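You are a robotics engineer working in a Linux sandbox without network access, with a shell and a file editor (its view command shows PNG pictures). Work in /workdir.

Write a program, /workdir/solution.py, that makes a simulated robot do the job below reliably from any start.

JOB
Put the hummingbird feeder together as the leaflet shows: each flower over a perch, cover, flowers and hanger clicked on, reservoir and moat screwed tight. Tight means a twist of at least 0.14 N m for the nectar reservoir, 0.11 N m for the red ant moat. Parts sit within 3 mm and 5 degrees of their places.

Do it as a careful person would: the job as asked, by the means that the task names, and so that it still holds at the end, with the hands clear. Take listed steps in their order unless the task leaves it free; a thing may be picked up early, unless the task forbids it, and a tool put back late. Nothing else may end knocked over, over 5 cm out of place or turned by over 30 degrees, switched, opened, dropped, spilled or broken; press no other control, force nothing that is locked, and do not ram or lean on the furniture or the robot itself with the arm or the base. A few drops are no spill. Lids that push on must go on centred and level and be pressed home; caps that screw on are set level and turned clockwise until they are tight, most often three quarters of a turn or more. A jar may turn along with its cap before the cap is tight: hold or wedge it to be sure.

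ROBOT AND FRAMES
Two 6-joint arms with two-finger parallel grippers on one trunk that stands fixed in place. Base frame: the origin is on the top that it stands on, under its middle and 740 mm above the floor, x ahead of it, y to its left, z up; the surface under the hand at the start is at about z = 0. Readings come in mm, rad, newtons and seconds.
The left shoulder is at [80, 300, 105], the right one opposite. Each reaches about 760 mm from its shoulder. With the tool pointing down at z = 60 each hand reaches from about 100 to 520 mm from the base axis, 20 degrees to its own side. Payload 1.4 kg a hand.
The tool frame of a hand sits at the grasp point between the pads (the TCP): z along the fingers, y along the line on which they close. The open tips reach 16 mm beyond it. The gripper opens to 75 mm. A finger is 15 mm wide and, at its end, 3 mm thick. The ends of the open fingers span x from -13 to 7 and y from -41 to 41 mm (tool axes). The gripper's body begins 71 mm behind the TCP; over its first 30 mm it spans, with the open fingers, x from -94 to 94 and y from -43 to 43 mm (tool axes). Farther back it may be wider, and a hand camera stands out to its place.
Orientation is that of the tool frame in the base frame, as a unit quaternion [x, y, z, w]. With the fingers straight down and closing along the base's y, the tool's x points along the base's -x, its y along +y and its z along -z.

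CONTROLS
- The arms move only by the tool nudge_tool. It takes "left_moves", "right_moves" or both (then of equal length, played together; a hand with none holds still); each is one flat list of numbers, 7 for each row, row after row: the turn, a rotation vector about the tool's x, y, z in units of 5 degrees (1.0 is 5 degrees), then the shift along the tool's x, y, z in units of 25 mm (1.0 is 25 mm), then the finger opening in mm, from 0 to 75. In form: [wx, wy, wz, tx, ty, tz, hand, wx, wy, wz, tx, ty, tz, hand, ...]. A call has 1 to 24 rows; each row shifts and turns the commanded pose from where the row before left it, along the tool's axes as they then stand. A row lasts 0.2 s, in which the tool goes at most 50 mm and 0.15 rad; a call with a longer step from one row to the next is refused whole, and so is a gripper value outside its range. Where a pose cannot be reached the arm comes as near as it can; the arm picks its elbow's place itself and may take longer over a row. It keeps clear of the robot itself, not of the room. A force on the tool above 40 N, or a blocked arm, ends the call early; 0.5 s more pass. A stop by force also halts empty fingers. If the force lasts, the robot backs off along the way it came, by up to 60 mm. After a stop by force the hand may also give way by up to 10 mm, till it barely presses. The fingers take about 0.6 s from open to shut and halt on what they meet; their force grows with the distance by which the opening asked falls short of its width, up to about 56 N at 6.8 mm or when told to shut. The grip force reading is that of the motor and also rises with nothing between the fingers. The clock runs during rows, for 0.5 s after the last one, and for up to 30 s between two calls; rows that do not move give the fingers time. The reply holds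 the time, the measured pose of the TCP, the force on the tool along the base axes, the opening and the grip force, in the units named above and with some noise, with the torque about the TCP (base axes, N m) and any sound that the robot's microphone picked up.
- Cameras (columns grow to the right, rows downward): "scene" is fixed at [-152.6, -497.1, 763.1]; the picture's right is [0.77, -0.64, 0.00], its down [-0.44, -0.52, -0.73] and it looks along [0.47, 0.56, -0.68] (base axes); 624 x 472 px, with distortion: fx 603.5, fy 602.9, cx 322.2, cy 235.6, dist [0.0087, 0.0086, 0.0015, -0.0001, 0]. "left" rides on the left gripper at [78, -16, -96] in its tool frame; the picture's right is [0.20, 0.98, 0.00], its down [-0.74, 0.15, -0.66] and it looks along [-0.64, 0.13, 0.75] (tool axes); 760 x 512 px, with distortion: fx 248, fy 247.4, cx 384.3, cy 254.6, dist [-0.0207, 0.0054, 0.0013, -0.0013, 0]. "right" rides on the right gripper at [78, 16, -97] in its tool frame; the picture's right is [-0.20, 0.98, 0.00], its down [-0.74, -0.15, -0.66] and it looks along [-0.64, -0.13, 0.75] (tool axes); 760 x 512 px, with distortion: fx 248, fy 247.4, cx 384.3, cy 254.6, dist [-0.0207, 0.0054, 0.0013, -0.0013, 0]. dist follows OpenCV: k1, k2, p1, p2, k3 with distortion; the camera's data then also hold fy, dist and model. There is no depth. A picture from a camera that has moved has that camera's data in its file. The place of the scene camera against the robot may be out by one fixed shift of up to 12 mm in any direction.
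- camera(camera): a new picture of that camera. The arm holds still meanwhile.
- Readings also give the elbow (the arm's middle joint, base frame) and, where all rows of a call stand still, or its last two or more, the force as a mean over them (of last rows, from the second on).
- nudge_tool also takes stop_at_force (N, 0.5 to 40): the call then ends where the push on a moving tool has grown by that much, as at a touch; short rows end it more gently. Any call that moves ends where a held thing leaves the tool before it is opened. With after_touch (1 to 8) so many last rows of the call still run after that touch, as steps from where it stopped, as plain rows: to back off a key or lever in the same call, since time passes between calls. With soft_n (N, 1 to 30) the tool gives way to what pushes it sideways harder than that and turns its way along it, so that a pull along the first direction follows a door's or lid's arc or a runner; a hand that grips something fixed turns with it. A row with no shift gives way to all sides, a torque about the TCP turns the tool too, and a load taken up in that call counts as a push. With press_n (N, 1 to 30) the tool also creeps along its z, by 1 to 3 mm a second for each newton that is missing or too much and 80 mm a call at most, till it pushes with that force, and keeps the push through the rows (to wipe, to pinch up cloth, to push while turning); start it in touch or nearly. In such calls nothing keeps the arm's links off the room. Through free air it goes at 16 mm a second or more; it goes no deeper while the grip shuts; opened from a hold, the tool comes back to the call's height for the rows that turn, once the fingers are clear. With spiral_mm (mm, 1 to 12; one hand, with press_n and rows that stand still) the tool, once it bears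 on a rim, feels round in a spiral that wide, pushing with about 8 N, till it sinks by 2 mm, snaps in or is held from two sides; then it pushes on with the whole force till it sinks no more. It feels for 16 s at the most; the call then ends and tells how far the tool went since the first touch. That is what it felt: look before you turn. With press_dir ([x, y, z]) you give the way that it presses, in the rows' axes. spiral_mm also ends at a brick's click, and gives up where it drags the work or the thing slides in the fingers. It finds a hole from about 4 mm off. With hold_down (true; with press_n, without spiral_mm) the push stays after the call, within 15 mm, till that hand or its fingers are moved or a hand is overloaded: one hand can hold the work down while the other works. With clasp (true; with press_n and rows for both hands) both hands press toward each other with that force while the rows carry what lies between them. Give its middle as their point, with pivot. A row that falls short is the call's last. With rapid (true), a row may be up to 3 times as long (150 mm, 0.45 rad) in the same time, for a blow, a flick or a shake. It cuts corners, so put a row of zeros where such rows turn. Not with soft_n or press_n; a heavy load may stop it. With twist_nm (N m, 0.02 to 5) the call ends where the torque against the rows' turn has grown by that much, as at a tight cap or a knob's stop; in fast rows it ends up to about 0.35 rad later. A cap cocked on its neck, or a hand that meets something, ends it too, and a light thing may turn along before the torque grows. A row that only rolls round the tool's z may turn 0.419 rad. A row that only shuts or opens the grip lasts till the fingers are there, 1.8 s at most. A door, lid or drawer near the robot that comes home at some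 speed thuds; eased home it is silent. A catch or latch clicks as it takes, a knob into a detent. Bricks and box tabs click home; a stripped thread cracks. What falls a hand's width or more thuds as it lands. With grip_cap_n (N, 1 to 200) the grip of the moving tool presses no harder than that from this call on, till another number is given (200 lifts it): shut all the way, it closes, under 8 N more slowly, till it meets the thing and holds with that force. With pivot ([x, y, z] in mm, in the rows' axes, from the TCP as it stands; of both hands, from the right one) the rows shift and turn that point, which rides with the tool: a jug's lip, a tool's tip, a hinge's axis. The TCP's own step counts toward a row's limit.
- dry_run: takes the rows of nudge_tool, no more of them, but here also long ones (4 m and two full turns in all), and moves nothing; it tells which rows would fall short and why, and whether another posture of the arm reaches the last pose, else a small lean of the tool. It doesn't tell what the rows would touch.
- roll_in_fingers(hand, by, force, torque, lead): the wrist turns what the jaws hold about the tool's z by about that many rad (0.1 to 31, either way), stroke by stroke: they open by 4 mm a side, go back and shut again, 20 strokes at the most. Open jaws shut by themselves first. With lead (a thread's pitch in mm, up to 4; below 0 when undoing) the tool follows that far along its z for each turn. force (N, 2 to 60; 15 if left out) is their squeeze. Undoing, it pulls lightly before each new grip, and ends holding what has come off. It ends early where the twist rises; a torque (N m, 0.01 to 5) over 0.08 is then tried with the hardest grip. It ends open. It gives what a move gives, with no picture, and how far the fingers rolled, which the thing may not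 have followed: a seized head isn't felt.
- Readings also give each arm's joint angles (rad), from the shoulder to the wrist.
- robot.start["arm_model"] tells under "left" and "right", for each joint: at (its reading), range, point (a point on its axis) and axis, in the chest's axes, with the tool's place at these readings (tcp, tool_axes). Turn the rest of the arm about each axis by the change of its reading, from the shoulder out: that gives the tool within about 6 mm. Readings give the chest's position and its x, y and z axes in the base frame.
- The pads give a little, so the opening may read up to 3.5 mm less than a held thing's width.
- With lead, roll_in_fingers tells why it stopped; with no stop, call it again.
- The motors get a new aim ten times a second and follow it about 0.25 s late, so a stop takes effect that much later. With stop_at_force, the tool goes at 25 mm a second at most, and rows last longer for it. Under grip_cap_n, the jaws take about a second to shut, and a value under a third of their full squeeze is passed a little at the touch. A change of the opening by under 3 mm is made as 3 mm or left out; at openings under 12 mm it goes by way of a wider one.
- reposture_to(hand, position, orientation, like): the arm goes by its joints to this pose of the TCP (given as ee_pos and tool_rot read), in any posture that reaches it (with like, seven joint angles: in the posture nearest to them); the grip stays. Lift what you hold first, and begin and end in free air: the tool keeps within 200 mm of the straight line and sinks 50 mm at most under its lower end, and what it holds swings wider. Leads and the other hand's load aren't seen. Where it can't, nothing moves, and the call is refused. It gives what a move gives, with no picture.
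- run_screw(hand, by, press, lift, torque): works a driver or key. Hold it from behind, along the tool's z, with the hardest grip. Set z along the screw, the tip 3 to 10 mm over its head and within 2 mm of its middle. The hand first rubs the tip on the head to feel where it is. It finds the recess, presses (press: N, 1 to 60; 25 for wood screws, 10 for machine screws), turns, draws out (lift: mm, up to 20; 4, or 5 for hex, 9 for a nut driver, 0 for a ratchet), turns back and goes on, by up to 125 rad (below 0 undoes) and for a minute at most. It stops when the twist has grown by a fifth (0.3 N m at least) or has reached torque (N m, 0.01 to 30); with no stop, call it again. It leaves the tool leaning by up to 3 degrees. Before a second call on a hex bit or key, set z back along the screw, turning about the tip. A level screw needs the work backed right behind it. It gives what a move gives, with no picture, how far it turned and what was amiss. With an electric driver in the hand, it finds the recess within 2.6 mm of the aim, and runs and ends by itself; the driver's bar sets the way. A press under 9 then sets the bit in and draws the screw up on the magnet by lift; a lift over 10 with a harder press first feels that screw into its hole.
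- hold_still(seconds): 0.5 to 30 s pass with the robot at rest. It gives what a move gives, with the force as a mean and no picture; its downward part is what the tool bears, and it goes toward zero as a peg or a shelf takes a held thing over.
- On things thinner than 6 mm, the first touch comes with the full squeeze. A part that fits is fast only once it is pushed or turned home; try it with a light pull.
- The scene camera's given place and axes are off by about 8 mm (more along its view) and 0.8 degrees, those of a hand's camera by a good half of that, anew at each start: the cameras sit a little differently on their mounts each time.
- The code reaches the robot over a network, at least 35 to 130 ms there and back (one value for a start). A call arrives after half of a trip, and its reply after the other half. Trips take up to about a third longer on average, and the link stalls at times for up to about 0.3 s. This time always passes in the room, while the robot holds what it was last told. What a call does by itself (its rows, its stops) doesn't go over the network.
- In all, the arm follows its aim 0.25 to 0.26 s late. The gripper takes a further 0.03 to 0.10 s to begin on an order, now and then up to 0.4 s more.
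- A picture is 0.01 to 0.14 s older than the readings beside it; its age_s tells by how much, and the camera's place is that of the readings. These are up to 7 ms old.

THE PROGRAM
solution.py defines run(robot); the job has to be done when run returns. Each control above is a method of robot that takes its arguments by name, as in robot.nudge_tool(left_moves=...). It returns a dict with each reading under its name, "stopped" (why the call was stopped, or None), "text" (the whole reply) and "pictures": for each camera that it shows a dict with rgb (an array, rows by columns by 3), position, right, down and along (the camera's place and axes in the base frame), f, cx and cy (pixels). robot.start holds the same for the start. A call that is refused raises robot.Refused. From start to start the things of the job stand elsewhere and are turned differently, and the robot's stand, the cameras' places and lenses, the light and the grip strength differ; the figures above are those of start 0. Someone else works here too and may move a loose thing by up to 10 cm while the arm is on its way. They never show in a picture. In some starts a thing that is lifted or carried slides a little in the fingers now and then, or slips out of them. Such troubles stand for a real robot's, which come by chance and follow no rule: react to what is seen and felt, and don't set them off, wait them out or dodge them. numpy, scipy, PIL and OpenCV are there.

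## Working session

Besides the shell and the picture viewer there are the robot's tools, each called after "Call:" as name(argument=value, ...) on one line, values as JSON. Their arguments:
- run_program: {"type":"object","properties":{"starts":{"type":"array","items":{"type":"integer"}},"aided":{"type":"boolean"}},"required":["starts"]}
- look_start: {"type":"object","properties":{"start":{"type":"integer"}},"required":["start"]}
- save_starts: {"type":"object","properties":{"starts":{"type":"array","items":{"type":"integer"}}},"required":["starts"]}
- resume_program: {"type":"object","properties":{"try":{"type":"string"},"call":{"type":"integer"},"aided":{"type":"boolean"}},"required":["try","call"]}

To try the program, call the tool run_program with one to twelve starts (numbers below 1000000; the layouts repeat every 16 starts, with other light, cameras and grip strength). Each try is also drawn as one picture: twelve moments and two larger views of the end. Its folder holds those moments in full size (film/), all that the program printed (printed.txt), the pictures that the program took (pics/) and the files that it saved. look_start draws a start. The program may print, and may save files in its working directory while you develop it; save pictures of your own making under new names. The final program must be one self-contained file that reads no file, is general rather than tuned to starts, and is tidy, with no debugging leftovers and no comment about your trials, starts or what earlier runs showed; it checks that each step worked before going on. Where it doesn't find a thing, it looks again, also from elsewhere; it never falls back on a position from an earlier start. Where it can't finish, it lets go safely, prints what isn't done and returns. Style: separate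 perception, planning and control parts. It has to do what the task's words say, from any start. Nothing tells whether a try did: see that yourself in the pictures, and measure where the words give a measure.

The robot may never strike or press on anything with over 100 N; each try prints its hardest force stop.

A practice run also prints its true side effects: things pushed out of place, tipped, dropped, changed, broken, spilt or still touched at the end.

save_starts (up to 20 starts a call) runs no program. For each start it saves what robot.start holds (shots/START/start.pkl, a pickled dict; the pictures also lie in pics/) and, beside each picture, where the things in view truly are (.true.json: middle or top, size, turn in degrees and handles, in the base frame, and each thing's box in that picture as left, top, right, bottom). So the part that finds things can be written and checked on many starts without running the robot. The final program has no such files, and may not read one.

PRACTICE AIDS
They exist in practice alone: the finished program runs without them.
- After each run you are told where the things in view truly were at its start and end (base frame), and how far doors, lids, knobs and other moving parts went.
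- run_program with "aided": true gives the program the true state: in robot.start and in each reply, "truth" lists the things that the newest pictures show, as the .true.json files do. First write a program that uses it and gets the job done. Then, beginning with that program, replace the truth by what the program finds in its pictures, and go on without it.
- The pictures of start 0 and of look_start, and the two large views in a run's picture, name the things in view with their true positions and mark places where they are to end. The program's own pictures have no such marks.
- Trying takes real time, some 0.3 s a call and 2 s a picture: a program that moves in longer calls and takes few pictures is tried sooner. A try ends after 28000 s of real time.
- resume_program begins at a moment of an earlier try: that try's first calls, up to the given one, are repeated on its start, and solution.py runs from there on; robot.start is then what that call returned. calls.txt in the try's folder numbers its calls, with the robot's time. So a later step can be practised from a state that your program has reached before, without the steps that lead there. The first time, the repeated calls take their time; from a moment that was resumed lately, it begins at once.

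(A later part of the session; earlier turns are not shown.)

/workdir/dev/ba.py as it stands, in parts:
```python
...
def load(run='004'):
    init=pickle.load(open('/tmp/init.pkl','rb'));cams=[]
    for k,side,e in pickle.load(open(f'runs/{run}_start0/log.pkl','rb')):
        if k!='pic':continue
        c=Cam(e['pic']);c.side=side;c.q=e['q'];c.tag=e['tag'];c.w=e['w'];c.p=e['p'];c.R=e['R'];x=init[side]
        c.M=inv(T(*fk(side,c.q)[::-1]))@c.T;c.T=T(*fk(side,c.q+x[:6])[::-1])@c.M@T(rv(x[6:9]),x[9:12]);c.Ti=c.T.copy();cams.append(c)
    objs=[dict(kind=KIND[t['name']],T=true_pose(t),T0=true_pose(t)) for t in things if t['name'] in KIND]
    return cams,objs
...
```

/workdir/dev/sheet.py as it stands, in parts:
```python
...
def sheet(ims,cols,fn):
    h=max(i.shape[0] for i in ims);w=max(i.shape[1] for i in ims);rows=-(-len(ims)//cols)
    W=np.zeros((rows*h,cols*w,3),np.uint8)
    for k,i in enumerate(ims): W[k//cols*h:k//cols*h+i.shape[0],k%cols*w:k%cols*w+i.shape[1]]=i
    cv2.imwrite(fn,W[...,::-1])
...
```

```bash
cd /workdir; cat dev/ba.py dev/errm.py dev/show.py dev/sheet.py; cat map.py | head -50; ls runs; ls shots/0 shots/0/pics; cat shots/0/pics/*scene*.true.json | head -60
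```

```text
import sys;sys.path.insert(0,'/workdir/dev')
from lib1 import *
from shapes import *
from sheet import sheet
import json,copy
things=json.load(open('shots/0/pics/000_scene.true.json'))['things']
def true_pose(t):
    k=KIND[t['name']];c=np.array(t['centre'],float);a=np.radians(t['yaw'])
    if k=='perch': R=Rz(a);return T(R,np.r_[c[:2],0]-R@[13.7,0,0])
    if k=='bottle':
        u=Rz(np.radians(32))@[1,0,0];R=np.array([np.cross([0,0,1],u),[0,0,1],u]).T;return T(R,c-u*74.5)
    if k=='hanger':
        u=Rz(np.radians(-88))@[np.cos(.19),0,-np.sin(.19)];x=Rz(a)@[1,0,0];R=np.array([x,np.cross(u,x),u]).T;return T(R,c-u*31.5)
    return T(Rz(a),np.r_[c[:2],0])
def load(run='004'):
    init=pickle.load(open('/tmp/init.pkl','rb'));cams=[]
    for k,side,e in pickle.load(open(f'runs/{run}_start0/log.pkl','rb')):
        if k!='pic':continue
        c=Cam(e['pic']);c.side=side;c.q=e['q'];c.tag=e['tag'];c.w=e['w'];c.p=e['p'];c.R=e['R'];x=init[side]
        c.M=inv(T(*fk(side,c.q)[::-1]))@c.T;c.T=T(*fk(side,c.q+x[:6])[::-1])@c.M@T(rv(x[6:9]),x[9:12]);c.Ti=c.T.copy();cams.append(c)
    objs=[dict(kind=KIND[t['name']],T=true_pose(t),T0=true_pose(t)) for t in things if t['name'] in KIND]
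    return cams,objs
def collect(c,objs,meshes,R,maxd=330,sp=3):
    Ci=inv(c.T);bodies=[(fingers(c.w+3),inv(c.M))];idx=[]
    for j,o in enumerate(objs):
        m=meshes[o['kind']];M=Ci@o['T'];C=app(M,m.mid)
        if C[2]+m.rad>40 and np.linalg.norm(C)<maxd+150 and abs(C[0])<1.6*C[2]+2*m.rad and abs(C[1])<1.1*C[2]+2*m.rad: bodies.append((m,M));idx.append(j)
    out=[]
    for b,j in enumerate(idx,1):
        if np.linalg.norm(app(bodies[b][1],bodies[b][0].mid))>maxd: continue
        o=outline(c,bodies,b,sp)
        if o is None or len(o['u'])<8: continue
        kind=objs[j]['kind'];o['plain']=o['behind']<0
        o['off'],o['e']=measure(c,o,R,HUE[kind],o['plain']&(kind!='bottle'));o['j']=j;out.append(o)
    return out
def overlay(c,O,centre,half,size=500):
    s=size/(2*half);M=np.array([[-s,0,size/2+s*centre[0]],[0,-s,size/2+s*centre[1]]],float)
    im=cv2.warpAffine(c.rgb,M,(size,size),flags=cv2.INTER_CUBIC);im=(255*(im/255.)**0.7).astype(np.uint8)
    for o in O:
        for u,n,f,e in zip(o['u'],o['n'],o['off'],o['e']):
            a=(M@np.r_[u,1]*16).astype(int);b=(M@np.r_[u+n*f,1]*16).astype(int)
            if e>2: cv2.line(im,tuple(a),tuple(b),(0,255,255),1,cv2.LINE_AA,4)
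            cv2.circle(im,tuple(a),20,(0,0,255),-1,cv2.LINE_AA,4)
    return im
def step(cams,objs,P,R,free_shape=(),free_obj=True,kinds=None,sig=0.5,fixed=()):
    meshes={k:Mesh(pieces(k,P[k])) for k in P}
    sp=[(k,n) for k in free_shape for n in P[k] if (k,n) not in fixed];dV={}
    for k,n in sp:
        d=dict(P[k]);d[n]+=0.01;dV[k,n]=(np.vstack([v for v,f in pieces(k,d)])-meshes[k].V)/0.01
    nc,no=len(cams),len(objs);N=6*(nc+no)+len(sp);H=np.zeros((N,N));g=np.zeros(N);allr=[]
    for i,c in enumerate(cams):
        c.O=collect(c,objs,meshes,R)
        for o in c.O:
            ob=objs[o['j']];k=ob['kind']
            if kinds and k not in kinds: continue
            C=o['C'];n=o['n']*c.f;G=np.c_[n,-(n*C[:,:2]).sum(1)/C[:,2]]/C[:,2:]
            M=inv(c.T)@ob['T'];Go=G@M[:3,:3];X=app(inv(M),C)
            cols=list(range(6*i,6*i+6))+list(range(6*(nc+o['j']),6*(nc+o['j'])+6));J=[-np.cross(C,G),-G,np.cross(X,Go),Go]
            for z,(kk,nn) in enumerate(sp):
                if kk==k:
                    d=dV[k,nn];d=d[o['E'][:,0]]*(1-o['t'][:,None])+d[o['E'][:,1]]*o['t'][:,None];J.append((d*Go).sum(1)[:,None]);cols.append(6*(nc+no)+z)
            J=np.hstack(J);r=o['off'];w=np.clip(o['e']/8,0,1)**2/(1+(r/(R/3))**2)*np.where(o['plain'],1,0.5)/sig**2/4
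            H[np.ix_(cols,cols)]+=J.T@(J*w[:,None]);g[cols]+=J.T@(w*r);allr+=list(r[o['e']>5])
        D_=inv(c.T)@c.Ti;W=np.r_[[1/0.03**2]*3,[1/6**2]*3];H[range(6*i,6*i+6),range(6*i,6*i+6)]+=W;g[6*i:6*i+6]+=W*np.r_[logR(D_[:3,:3]),D_[:3,3]]
    for j,ob in enumerate(objs):
        a=6*(nc+j);D_=inv(ob['T'])@ob['T0'];lying=ob['kind'] in('bottle','hanger')
        s=np.array([.1,.1,.1,3,3,3] if lying else [1e-4,1e-4,.01,.3 if ob['kind']!='perch' else .5,.3,0.01])
        if not free_obj: s=s*1e-3
        H[range(a,a+6),range(a,a+6)]+=1/s**2;g[a:a+6]+=np.r_[logR(D_[:3,:3]),D_[:3,3]]/s**2
    for z in range(len(sp)): H[6*(nc+no)+z,6*(nc+no)+z]+=1/(1. if sp[z][1] not in('a0','a1') else .03)**2
    x=np.linalg.solve(H,g)
    for i,c in enumerate(cams): c.T=c.T@T(rv(x[6*i:6*i+3]),x[6*i+3:6*i+6]);c.H=H[6*i:6*i+6,6*i:6*i+6]
    for j,ob in enumerate(objs): a=6*(nc+j);ob['T']=ob['T']@T(rv(x[a:a+3]),x[a+3:a+6])
    for z,(k,n) in enumerate(sp): P[k][n]+=x[6*(nc+no)+z]
    print('R',R,'med',np.median(np.abs(allr)).round(3),len(allr),flush=True)
def show(cams,objs,P,kinds,fn,per=4,size=500,which=None):
    ims=[]
    for k in kinds:
        m=Mesh(pieces(k,P[k]));cs=[c for c in cams if KIND.get(c.tag)==k]
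        cs=[cs[i] for i in which] if which else cs[::max(1,len(cs)//per)][:per] if len(cs)!=6 else [cs[i] for i in(0,2,3,4)][:per]
        for c in cs:
            ob=min((o for o in objs if o['kind']==k),key=lambda o:np.linalg.norm(o['T'][:3,3]-c.p));X=app(ob['T'],m.V);u=c.proj(X);u=np.clip(u,0,[760,512])
            ims.append(overlay(c,c.O,(u.min(0)+u.max(0))/2,np.ptp(u,axis=0).max()*0.58,size))
    sheet(ims,per,fn)
import sys;sys.path.insert(0,'/workdir/dev')
from ba import *
from scipy.optimize import least_squares
def chain(side,q):
    p=np.array([60,300*SGN[side],105.]);A=[np.array([0,0,1.])];O=[p];R=Rz(q[0]);p=p+R@[20,0,0];C=[]
    for i,v in((1,[0,0,264]),(2,[-60,0,245]),(3,[0,0,74])):
        A.append(R[:,1]);O.append(p);R=R@Ry(q[i]);n=p+R@v;C.append((p+n)/2);p=n
    A.append(R[:,0]);O.append(p);R=R@Rx(q[4]);A.append(R[:,2]);O.append(p);R=R@Rz(q[5]);C+= [p+R@[0,0,15],p+R@[0,0,70]]
    return np.array(A),np.array(O),np.array(C)
def grav(side,q):
    A,O,C=chain(side,q);m=np.array([1.47,0.98,0.47,0.4,0.6]);t=np.zeros(6)
    for j in range(1,6):
        for k in range(j-1,5): t[j]+=A[j]@np.cross((C[k]-O[j])/1000,[0,0,-9.81*m[k]])
    return t
def fitm(D,parts,verbose=True):
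    side=D[0]['side'];M=D[0]['M'];names=[];sig=[]
    S=dict(off=[.05]*6,mount=[.008]*3+[4]*3,comp=[.01]*4,base=[.01]*3+[5]*3,scale=[.02]*6,back=[.01]*6,sin=[.01]*12,gs=[.01]*4,fr=[.5]*6)
    for k in parts: names+=[k]*len(S[k]);sig+=S[k]
    names=np.array(names);sig=np.array(sig)
    for d in D: d['g']=grav(side,d['q']);d['L']=np.linalg.cholesky(np.linalg.inv(np.linalg.inv(d['H'])+np.diag([.001**2]*3+[.2**2]*3))).T
    def pose(x,d):
        g=lambda k:x[names==k];q=d['q'].copy()
        if 'off' in parts:q+=g('off')
        if 'comp' in parts:q[1:5]+=g('comp')*d['g'][1:5]
        if 'gs' in parts:q[1:5]+=g('gs')*np.tanh(d['g'][1:5]/0.15)
        if 'scale' in parts:q+=g('scale')*d['q']
        if 'sin' in parts:q+=g('sin')[:6]*np.sin(d['q'])+g('sin')[6:]*np.cos(d['q'])
        if 'back' in parts:q+=g('back')*d['dir']
        if 'fr' in parts:q+=g('fr')*d['dq']
        X=T(*fk(side,q)[::-1])@M
        if 'mount' in parts:X=X@T(rv(g('mount')[:3]),g('mount')[3:])
        if 'base' in parts:B=T(None,[60,300*SGN[side],0]);X=B@T(rv(g('base')[:3]),g('base')[3:])@inv(B)@X
        return X
    def err(x,d): E=inv(d['T'])@pose(x,d);return np.r_[logR(E[:3,:3]),E[:3,3]]
    s=least_squares(lambda z:np.r_[np.concatenate([d['L']@err(z*sig,d) for d in D]),z],np.zeros(len(sig)),loss='soft_l1',f_scale=2);x=s.x*sig
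    E=np.array([err(x,d) for d in D])
    print(side,parts,'cost %.0f'%s.cost,'rms deg',np.degrees(E[:,:3].std(0)).round(2),'mm',E[:,3:].std(0).round(2))
    if verbose:
        for k in parts: v=x[names==k];print('     ',k,np.where(sig[names==k]<.1,np.degrees(v),v).round(2))
    return x,pose
import sys;sys.path.insert(0,'/workdir/dev')
import pickle,cv2,numpy as np,glob
from sheet import sheet
run=sorted(glob.glob('/workdir/runs/*'))[-1] if sys.argv[1]=='-' else glob.glob('/workdir/runs/'+sys.argv[1]+'*')[0]
P=pickle.load(open(run+'/pics.pkl','rb'));sel=[int(x) for x in sys.argv[2].split(',')] if len(sys.argv)>2 and sys.argv[2]!='a' else range(len(P))
half=int(sys.argv[3]) if len(sys.argv)>3 else 130
ims=[]
for i in sel:
    p=P[i];im=p['pic']['rgb']
    if p['cam']!='scene':
        cy=int(sys.argv[4]) if len(sys.argv)>4 else 250;im=im[max(0,cy-half):cy+half,384-half:384+half][::-1,::-1]
    im=cv2.resize(im,(480,480*im.shape[0]//im.shape[1]),interpolation=cv2.INTER_CUBIC);im=(255*(im/255.)**.75).astype(np.uint8)
    cv2.putText(im,f"{i} {p['cam']} {p['tag']}",(5,20),0,.6,(0,255,255),2);ims.append(im)
sheet(ims,min(4,len(ims)),'/tmp/s.png')
import sys;sys.path.insert(0,'/workdir/dev')
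from lib1 import *
import cv2
def proj(pic,P):
    R=np.array([pic['right'],pic['down'],pic['along']]);c=(np.atleast_2d(P)-pic['position'])@R.T
    K=np.array([[pic['f'],0,pic['cx']],[0,pic['fy'],pic['cy']],[0,0,1]])
    return cv2.projectPoints(c.astype(float),np.zeros(3),np.zeros(3),K,np.array(pic['dist'],float))[0][:,0]
def sheet(ims,cols,fn):
    h=max(i.shape[0] for i in ims);w=max(i.shape[1] for i in ims);rows=-(-len(ims)//cols)
    W=np.zeros((rows*h,cols*w,3),np.uint8)
    for k,i in enumerate(ims): W[k//cols*h:k//cols*h+i.shape[0],k%cols*w:k%cols*w+i.shape[1]]=i
    cv2.imwrite(fn,W[...,::-1])
def crop(rgb,c,half,size,gamma=1):
    s=size/(2*half);M=np.array([[-s,0,size/2+s*c[0]],[0,-s,size/2+s*c[1]]],float)
    o=cv2.warpAffine(rgb,M,(size,size),flags=cv2.INTER_CUBIC)
    return (255*(o/255.)**gamma).astype(np.uint8)
def lookat(pic,P,halfmm,size,gamma=0.7):
    P=np.array(P,float);a=P-pic['position'];D=np.linalg.norm(a);a/=D
    r=np.cross(-np.array(pic['down']),a);r=-r/np.linalg.norm(r);r=np.cross(a,pic['down']);r/=np.linalg.norm(r);dn=np.cross(a,r)
    g=(np.arange(size)-size/2+.5)/size*2*halfmm
    X=P+g[None,:,None]*r+g[:,None,None]*dn
    R=np.array([pic['right'],pic['down'],pic['along']]);c=(X-pic['position'])@R.T
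    x=c[...,0]/c[...,2];y=c[...,1]/c[...,2];k1,k2,p1,p2,k3=pic['dist'];r2=x*x+y*y;k=1+k1*r2+k2*r2*r2
    u=pic['f']*(x*k+2*p1*x*y+p2*(r2+2*x*x))+pic['cx'];v=pic['fy']*(y*k+p1*(r2+2*y*y)+2*p2*x*y)+pic['cy']
    o=cv2.remap(pic['rgb'],u.astype(np.float32),v.astype(np.float32),cv2.INTER_CUBIC)
    return (255*(o/255.)**gamma).astype(np.uint8)
import json,numpy as np,cv2
col={'feeder basin':(0,0,150),'white baffle ring':(160,160,160),'green perch':(0,140,0),'feeder cover':(0,0,255),'yellow flower port':(0,200,220),'nectar reservoir':(180,150,255),'red ant moat':(50,0,200),'hanger':(0,0,0),'drying block':(80,160,200),'leaflet':(200,100,0)}
S=0.3
W=np.full((4*300,4*480,3),255,np.uint8)
for s in range(16):
    im=np.full((300,480,3),255,np.uint8)
    P=lambda x,y:(int(240-y*S),int(270-x*S))
    t=json.load(open(f'shots/{s}/pics/000_scene.true.json'))
    for sy in(300,-300):
        cv2.circle(im,P(60,sy),int(35*S),(0,0,0),1); cv2.circle(im,P(60,sy),int(520*S),(220,220,220),1)
    cv2.circle(im,P(0,0),int(45*S),(0,0,0),1)
    for x in t['things']:
        c=x['centre'];n=x['name'];a=np.radians(x['yaw'])
        if n in('leaflet','drying block'):
            R=np.array([[np.cos(a),-np.sin(a)],[np.sin(a),np.cos(a)]])
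            pts=[P(*(np.array(c[:2])+R@np.array([i*x['size'][0]/2,j*x['size'][1]/2]))) for i,j in((1,1),(1,-1),(-1,-1),(-1,1))]
            cv2.polylines(im,[np.array(pts)],True,col[n],2)
        else:
            r=x['size'][0]/2
            if n in('nectar reservoir','hanger'): cv2.circle(im,P(*c[:2]),int(x['size'][2]/2*S),col[n],1)
            cv2.circle(im,P(*c[:2]),int(r*S),col[n],-1)
    cv2.putText(im,str(s),(5,20),0,0.7,(0,0,0),2);cv2.rectangle(im,(0,0),(479,299),(0,0,0),1)
    W[300*(s//4):300*(s//4+1),480*(s%4):480*(s%4+1)]=im
cv2.imwrite('/tmp/map.png',W)
002_start1
003_start0
004_start0
005_start0
006_start0
007_start0
008_start0
009_start0
010_start0
011_start0
012_start0
013_start0
014_start0
015_start0
016_start0
017_start0
018_start0
019_start0
020_start0
021_start0
022_start0
023_start0
024_start0
025_start0
026_start0
027_start0
028_start0
029_start0
030_start0
031_start0
032_start0
033_start0
034_start0
035_start0
036_start0
037_start0
038_start0
shots/0:
pics
start.pkl

shots/0/pics:
000_left.json
000_left.png
000_left.true.json
000_right.json
000_right.png
000_right.true.json
000_scene.json
000_scene.png
000_scene.true.json
{"time_s": 0.0, "things": [{"name": "feeder basin", "centre": [250.0, 21.0, 13.0], "size": [144.0, 144.0, 26.0], "yaw": -64.0, "tilt": 0, "foot_top_z": [0.0, 26.0], "box": [246, 263, 355, 351]}, {"name": "white baffle ring", "centre": [422.0, 457.0, 9.0], "size": [70.0, 70.0, 18.0], "yaw": -120.0, "tilt": 0, "foot_top_z": [0.0, 18.0], "box": [220, 140, 254, 162]}, {"name": "green perch", "centre": [169.0, 316.0, 10.0], "size": [43.0, 44.0, 19.0], "yaw": 160.0, "tilt": 0, "foot_top_z": [0.0, 19.0], "box": [153, 223, 178, 245]}, {"name": "green perch", "centre": [328.0, 389.0, 10.0], "size": [43.0, 44.0, 19.0], "yaw": 97.0, "tilt":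 0, "foot_top_z": [0.0, 19.0], "box": [203, 173, 226, 189]}, {"name": "green perch", "centre": [349.0, -336.0, 10.0], "size": [43.0, 44.0, 19.0], "yaw": 141.0, "tilt": 0, "foot_top_z": [0.0, 19.0], "box": [499, 408, 537, 438]}, {"name": "green perch", "centre": [431.0, 35.0, 10.0], "size": [43.0, 44.0, 19.0], "yaw": -166.0, "tilt": 0, "foot_top_z": [0.0, 19.0], "box": [358, 239, 384, 264]}, {"name": "feeder cover", "centre": [364.0, 266.0, 15.0], "size": [141.0, 141.0, 29.0], "yaw": -87.0, "tilt": 0, "foot_top_z": [0.0, 29.0], "box": [231, 179, 304, 230]}, {"name": "yellow flower port", "centre": [219.0, 187.0, 11.0], "size": [28.0, 28.0, 22.0], "yaw": -86.0, "tilt": 0, "foot_top_z": [0.0, 22.0], "box": [219, 247, 235, 264]}, {"name": "yellow flower port", "centre": [216.0, -201.0, 11.0], "size": [28.0, 28.0, 22.0], "yaw": -122.0, "tilt": 0, "foot_top_z": [0.0, 22.0], "box": [372, 394, 381, 409]}, {"name": "yellow flower port", "centre": [419.0, 105.0, 11.0], "size": [28.0, 28.0, 22.0], "yaw": -137.0, "tilt": 0, "foot_top_z": [0.0, 22.0], "box": [336, 222, 351, 240]}, {"name": "yellow flower port", "centre": [360.0, -244.0, 11.0], "size": [28.0, 28.0, 22.0], "yaw": -26.0, "tilt": 0, "foot_top_z": [0.0, 22.0], "box": [464, 361, 483, 380]}, {"name": "nectar reservoir", "centre": [155.0, -69.0, 29.0], "size": [58.0, 58.0, 149.0], "yaw": -58.0, "tilt": 89, "foot_top_z": [-5.0, 63.0], "box": [265, 322, 316, 412]}, {"name": "red ant moat", "centre": [445.0, -286.0, 20.0], "size": [48.0, 48.0, 40.0], "yaw": -120.0, "tilt": 0, "foot_top_z": [0.0, 40.0], "box": [511, 339, 550, 377]}, {"name": "hanger", "centre": [447.0, -42.0, 8.0], "size": [34.0, 28.0, 63.0], "yaw": 2.0, "tilt": 101, "foot_top_z": [-12.0, 28.0], "box": [394, 252, 413, 270]}, {"name": "drying block", "centre": [410.0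, -150.0, 13.0], "size": [80.0, 80.0, 26.0], "yaw": -90.0, "tilt": 0, "foot_top_z": [0.0, 26.0]}, {"name": "leaflet", "centre": [614.0, 20.0, 133.0], "size": [420.0, 193.0, 265.0], "yaw": -90.0, "tilt": 0, "foot_top_z": [0.0, 265.0], "box": [339, 40, 603, 275]}]}
```

View /workdir/start0/pics/000_scene.png

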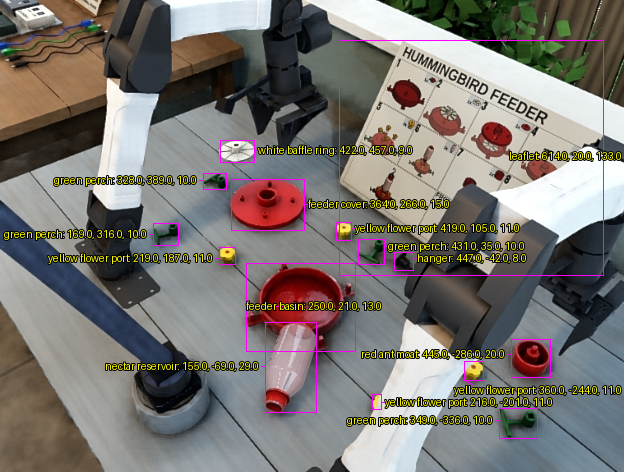

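View /workdir/start0/pics/000_left.png

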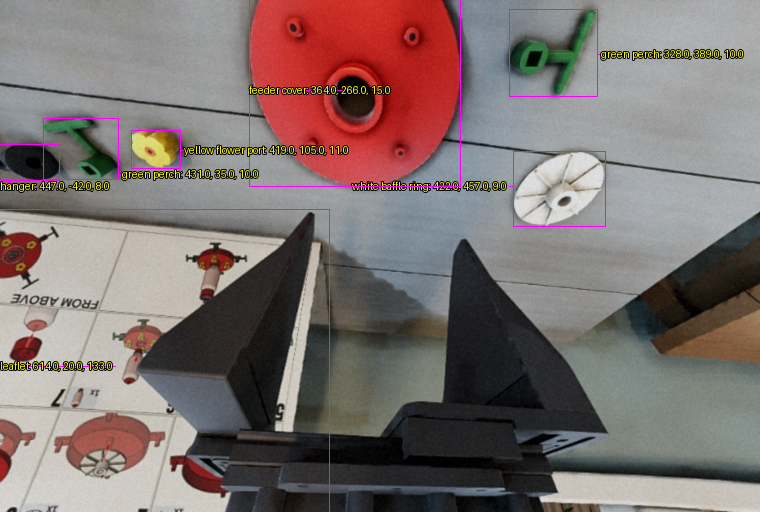

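```bash
cd /workdir; python3 map.py; python3 - <<'E'
import sys;sys.path.insert(0,'dev')
import pickle,cv2
from sheet import sheet
ims=[cv2.resize(pickle.load(open(f'shots/{s}/start.pkl','rb'))['pictures']['scene']['rgb'],(480,363),interpolation=cv2.INTER_AREA) for s in range(16)]
sheet(ims,4,'/tmp/sc.png')
d=pickle.load(open('shots/3/start.pkl','rb'));print(d.keys());print(d['text'][:3000])
E
```

```text
dict_keys(['stopped', 'text', 'clock', 'left_ee_pos', 'left_tool_rot', 'left_wrist_force', 'left_wrist_torque', 'left_grip_width', 'left_grasp_force', 'left_joint angles', 'left_elbow', 'right_ee_pos', 'right_tool_rot', 'right_wrist_force', 'right_wrist_torque', 'right_grip_width', 'right_grasp_force', 'right_joint angles', 'right_elbow', 'chest position', 'chest axes', 'pictures', 'arm_model'])
clock: 0.0
left_ee_pos: [399.6, 296.9, 130.0]
left_tool_rot: [-0.003, 1.0, -0.003, 0.004]
left_wrist_force: [-0.3, -0.5, 0.3]
left_wrist_torque: [0.0, 0.0, -0.03]
left_grip_width: 74.9
left_grasp_force: 0.1
left_joint angles: [0.005, 0.433, 0.0, 1.274, 1.426, 1.564, 0.01]
left_elbow: [191.0, 298.9, 344.9]
right_ee_pos: [400.1, -297.0, 130.5]
right_tool_rot: [0.004, 1.0, 0.003, 0.004]
right_wrist_force: [-0.4, -0.3, -0.3]
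right_wrist_torque: [-0.01, 0.02, -0.01]
right_grip_width: 74.9
right_grasp_force: 0.0
right_joint angles: [0.003, 0.435, 0.0, 1.271, 1.428, 1.564, 0.012]
right_elbow: [191.0, -298.9, 345.1]
chest position: [-0.1, 0.0, 105.0]
chest axes: [[1.0, 0.0, 0.0], [0.0, 1.0, 0.0], [0.0, 0.0, 1.0]]
```

View /tmp/map.png

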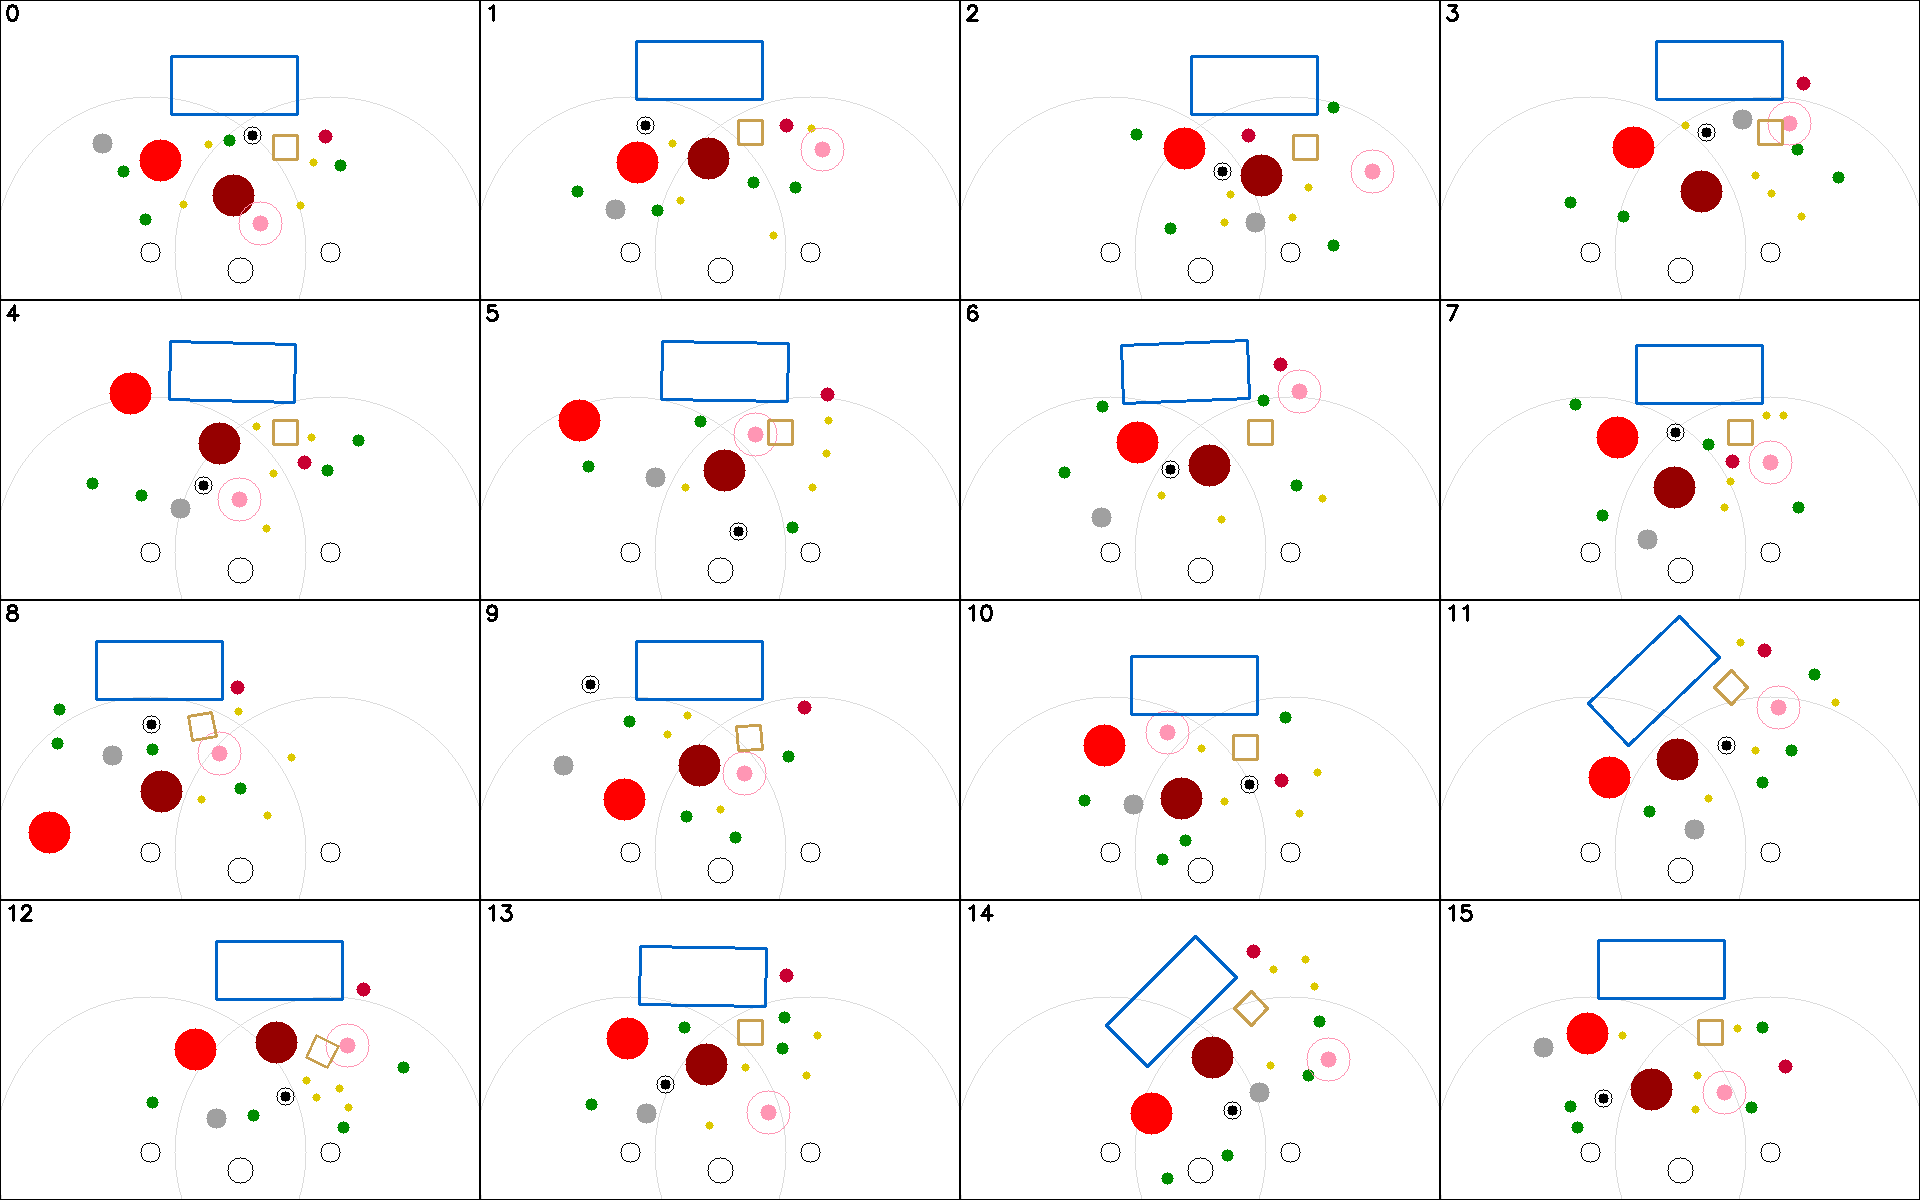

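View /tmp/sc.png

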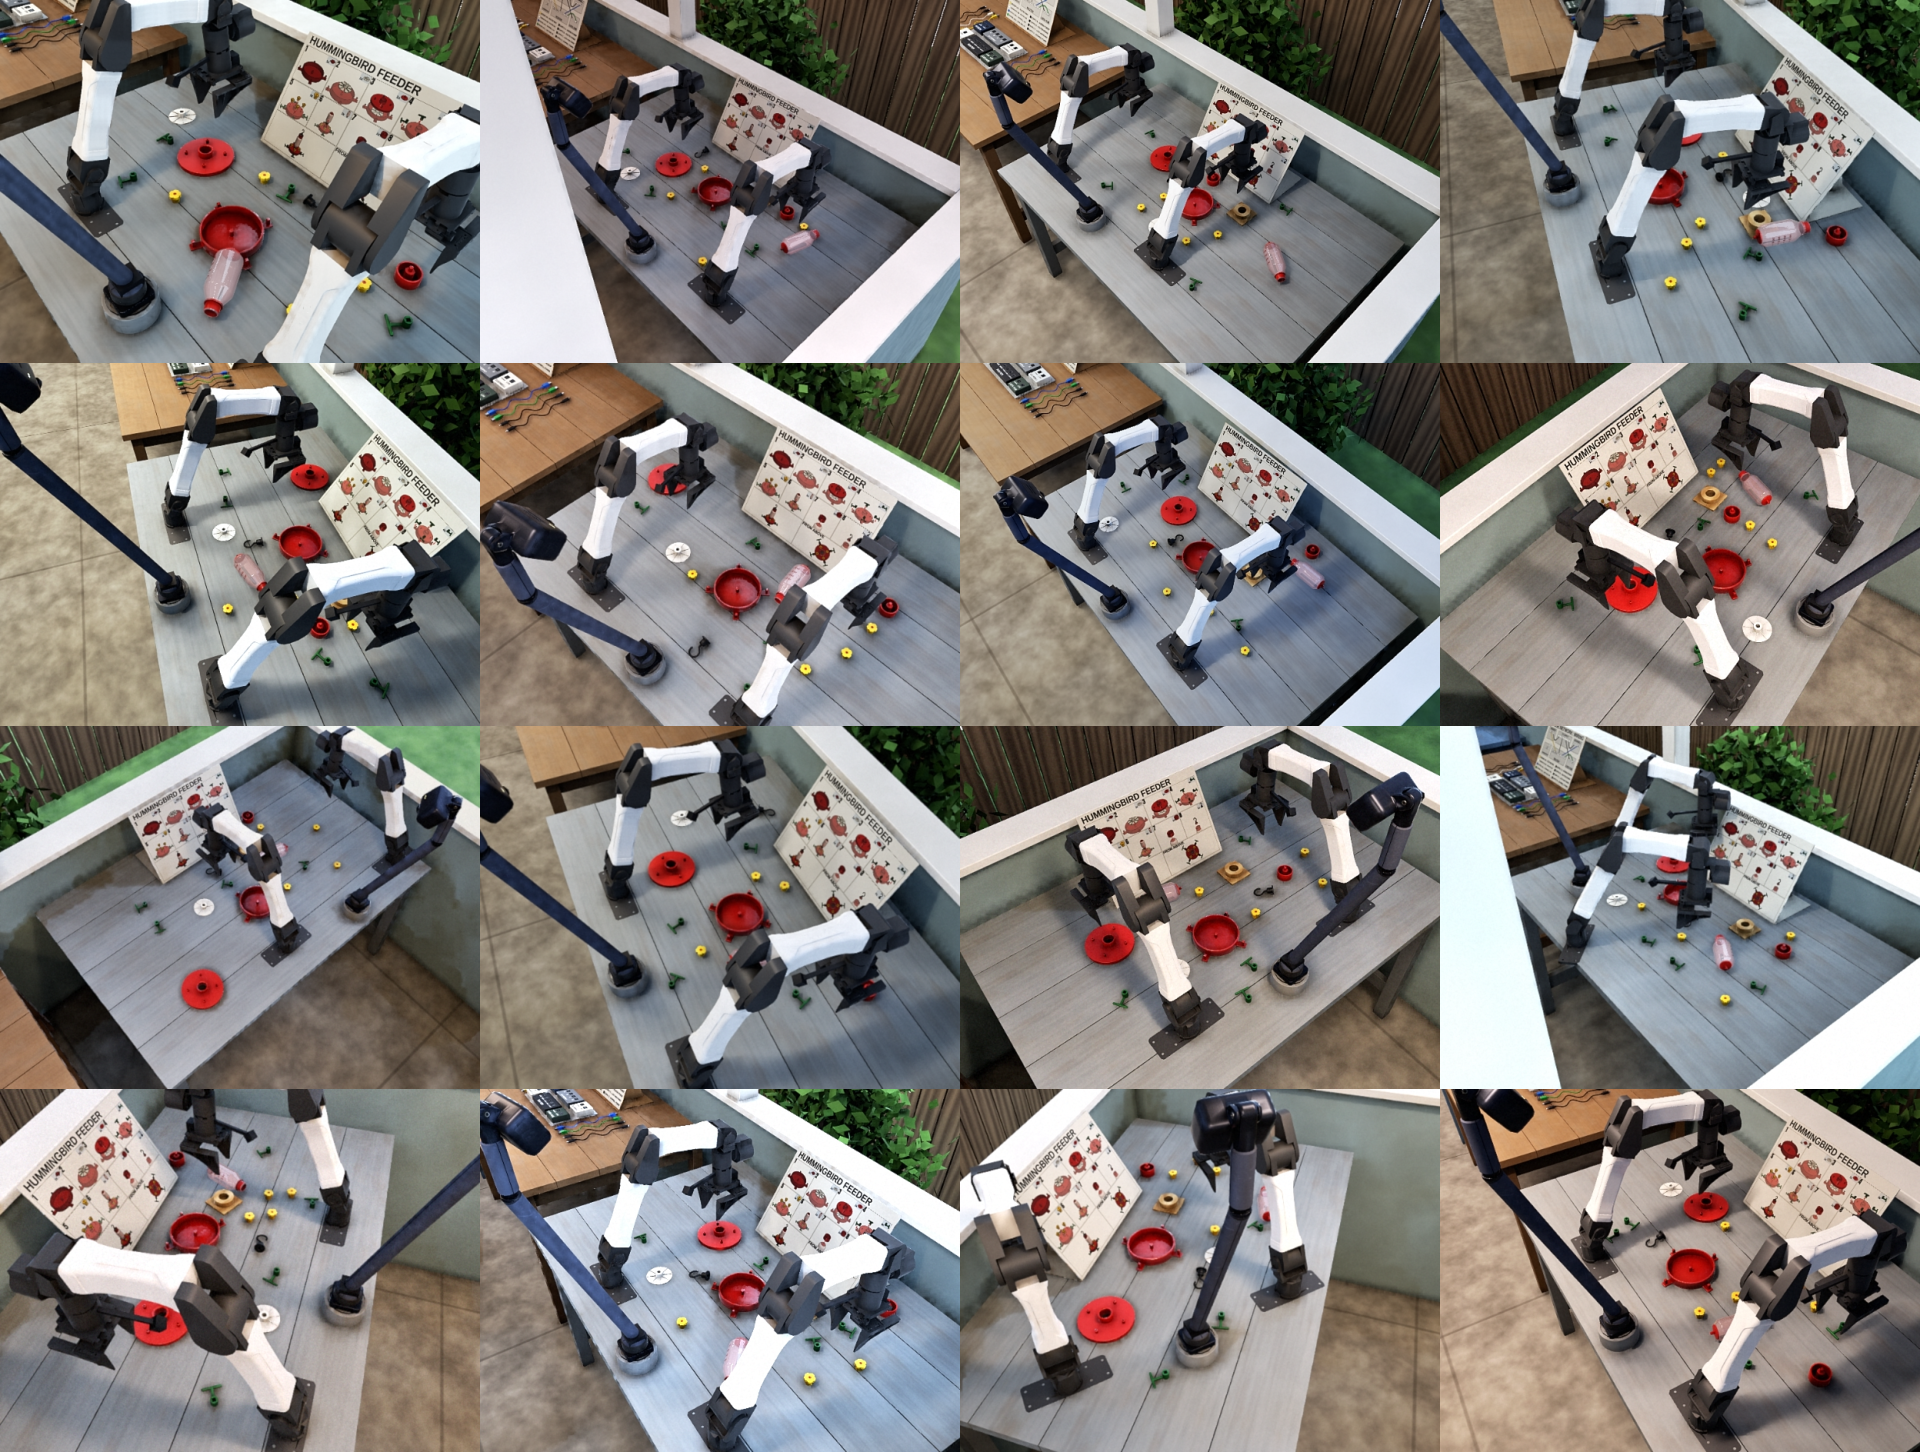

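```bash
cd /workdir; python3 - <<'E'
import sys;sys.path.insert(0,'dev')
import pickle,cv2,numpy as np
from sheet import sheet
for run in('004','005'):
    L=pickle.load(open(f'runs/{run}_start0/log.pkl','rb'))
    print(run,[(i,s[0],e['tag'][:8],e['w']) for i,(k,s,e) in enumerate([x for x in L if x[0]=='pic'])])
ims=[]
for s,side in((2,'left'),(2,'right'),(8,'left'),(11,'right')):
    im=pickle.load(open(f'shots/{s}/start.pkl','rb'))['pictures'][side]['rgb'][190:,100:660]
    im=cv2.resize(im,None,fx=1.7,fy=1.7,interpolation=cv2.INTER_CUBIC);ims.append((255*np.clip(im/150.,0,1)**.6).astype(np.uint8))
sheet(ims,2,'/tmp/s.png')
E
```

```text
004 [(0, 'r', 'red ant ', 75.0), (1, 'r', 'red ant ', 75.0), (2, 'r', 'red ant ', 75.0), (3, 'r', 'red ant ', 75.0), (4, 'r', 'red ant ', 75.0), (5, 'r', 'red ant ', 75.0), (6, 'r', 'yellow f', 75.0), (7, 'r', 'yellow f', 75.0), (8, 'r', 'yellow f', 75.0), (9, 'r', 'yellow f', 75.0), (10, 'r', 'yellow f', 75.0), (11, 'r', 'yellow f', 75.0), (12, 'r', 'green pe', 75.0), (13, 'r', 'green pe', 75.0), (14, 'r', 'green pe', 75.0), (15, 'r', 'green pe', 75.0), (16, 'r', 'green pe', 75.0), (17, 'r', 'green pe', 75.0), (18, 'r', 'drying b', 75.0), (19, 'r', 'drying b', 75.0), (20, 'r', 'drying b', 75.0), (21, 'r', 'drying b', 75.0), (22, 'r', 'drying b', 75.0), (23, 'r', 'drying b', 75.0), (24, 'r', 'hanger', 75.0), (25, 'r', 'hanger', 75.0), (26, 'r', 'hanger', 75.0), (27, 'r', 'nectar r', 75.0), (28, 'r', 'nectar r', 75.0), (29, 'r', 'nectar r', 75.0), (30, 'r', 'nectar r', 75.0), (31, 'r', 'nectar r', 75.0), (32, 'r', 'nectar r', 75.0), (33, 'r', 'feeder b', 75.0), (34, 'r', 'feeder b', 75.0), (35, 'r', 'feeder b', 75.0), (36, 'r', 'feeder b', 75.0), (37, 'r', 'feeder b', 75.0), (38, 'r', 'feeder b', 75.0), (39, 'l', 'feeder c', 75.0), (40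, 'l', 'feeder c', 75.0), (41, 'l', 'feeder c', 75.0), (42, 'l', 'feeder c', 75.0), (43, 'l', 'feeder c', 75.0), (44, 'l', 'feeder c', 75.0), (45, 'l', 'white ba', 75.0), (46, 'l', 'white ba', 75.0), (47, 'l', 'white ba', 75.0), (48, 'l', 'white ba', 75.0), (49, 'l', 'white ba', 75.0), (50, 'l', 'white ba', 75.0), (51, 'l', 'feeder b', 75.0), (52, 'l', 'feeder b', 75.0), (53, 'l', 'feeder b', 75.0), (54, 'l', 'feeder b', 75.0), (55, 'l', 'feeder b', 75.0), (56, 'l', 'feeder b', 75.0)]
005 [(0, 'l', 'fing', 75.0), (1, 'r', 'fing', 75.0), (2, 'l', 'fing', 59.9), (3, 'r', 'fing', 59.9), (4, 'l', 'fing', 45.1), (5, 'r', 'fing', 45.1), (6, 'l', 'fing', 30.0), (7, 'r', 'fing', 30.0), (8, 'l', 'fing', 15.1), (9, 'r', 'fing', 15.1), (10, 'l', 'fing', 0.0), (11, 'r', 'fing', 0.0), (12, 'l', 'side', 75.0), (13, 'l', 'side', 75.0), (14, 'l', 'side', 75.0), (15, 'l', 'side', 75.0), (16, 'l', 'side', 75.0), (17, 'l', 'side', 75.0), (18, 'l', 'side', 75.0), (19, 'l', 'side', 75.0), (20, 'l', 'side', 75.0), (21, 'r', 'leaf', 75.0), (22, 'r', 'leaf', 75.0), (23, 'r', 'leaf', 75.0), (24, 'r', 'leaf', 75.0), (25, 'l', 'leaf', 75.0), (26, 'l', 'leaf', 75.0), (27, 'l', 'leaf', 75.0), (28, 'l', 'leaf', 75.0)]
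```

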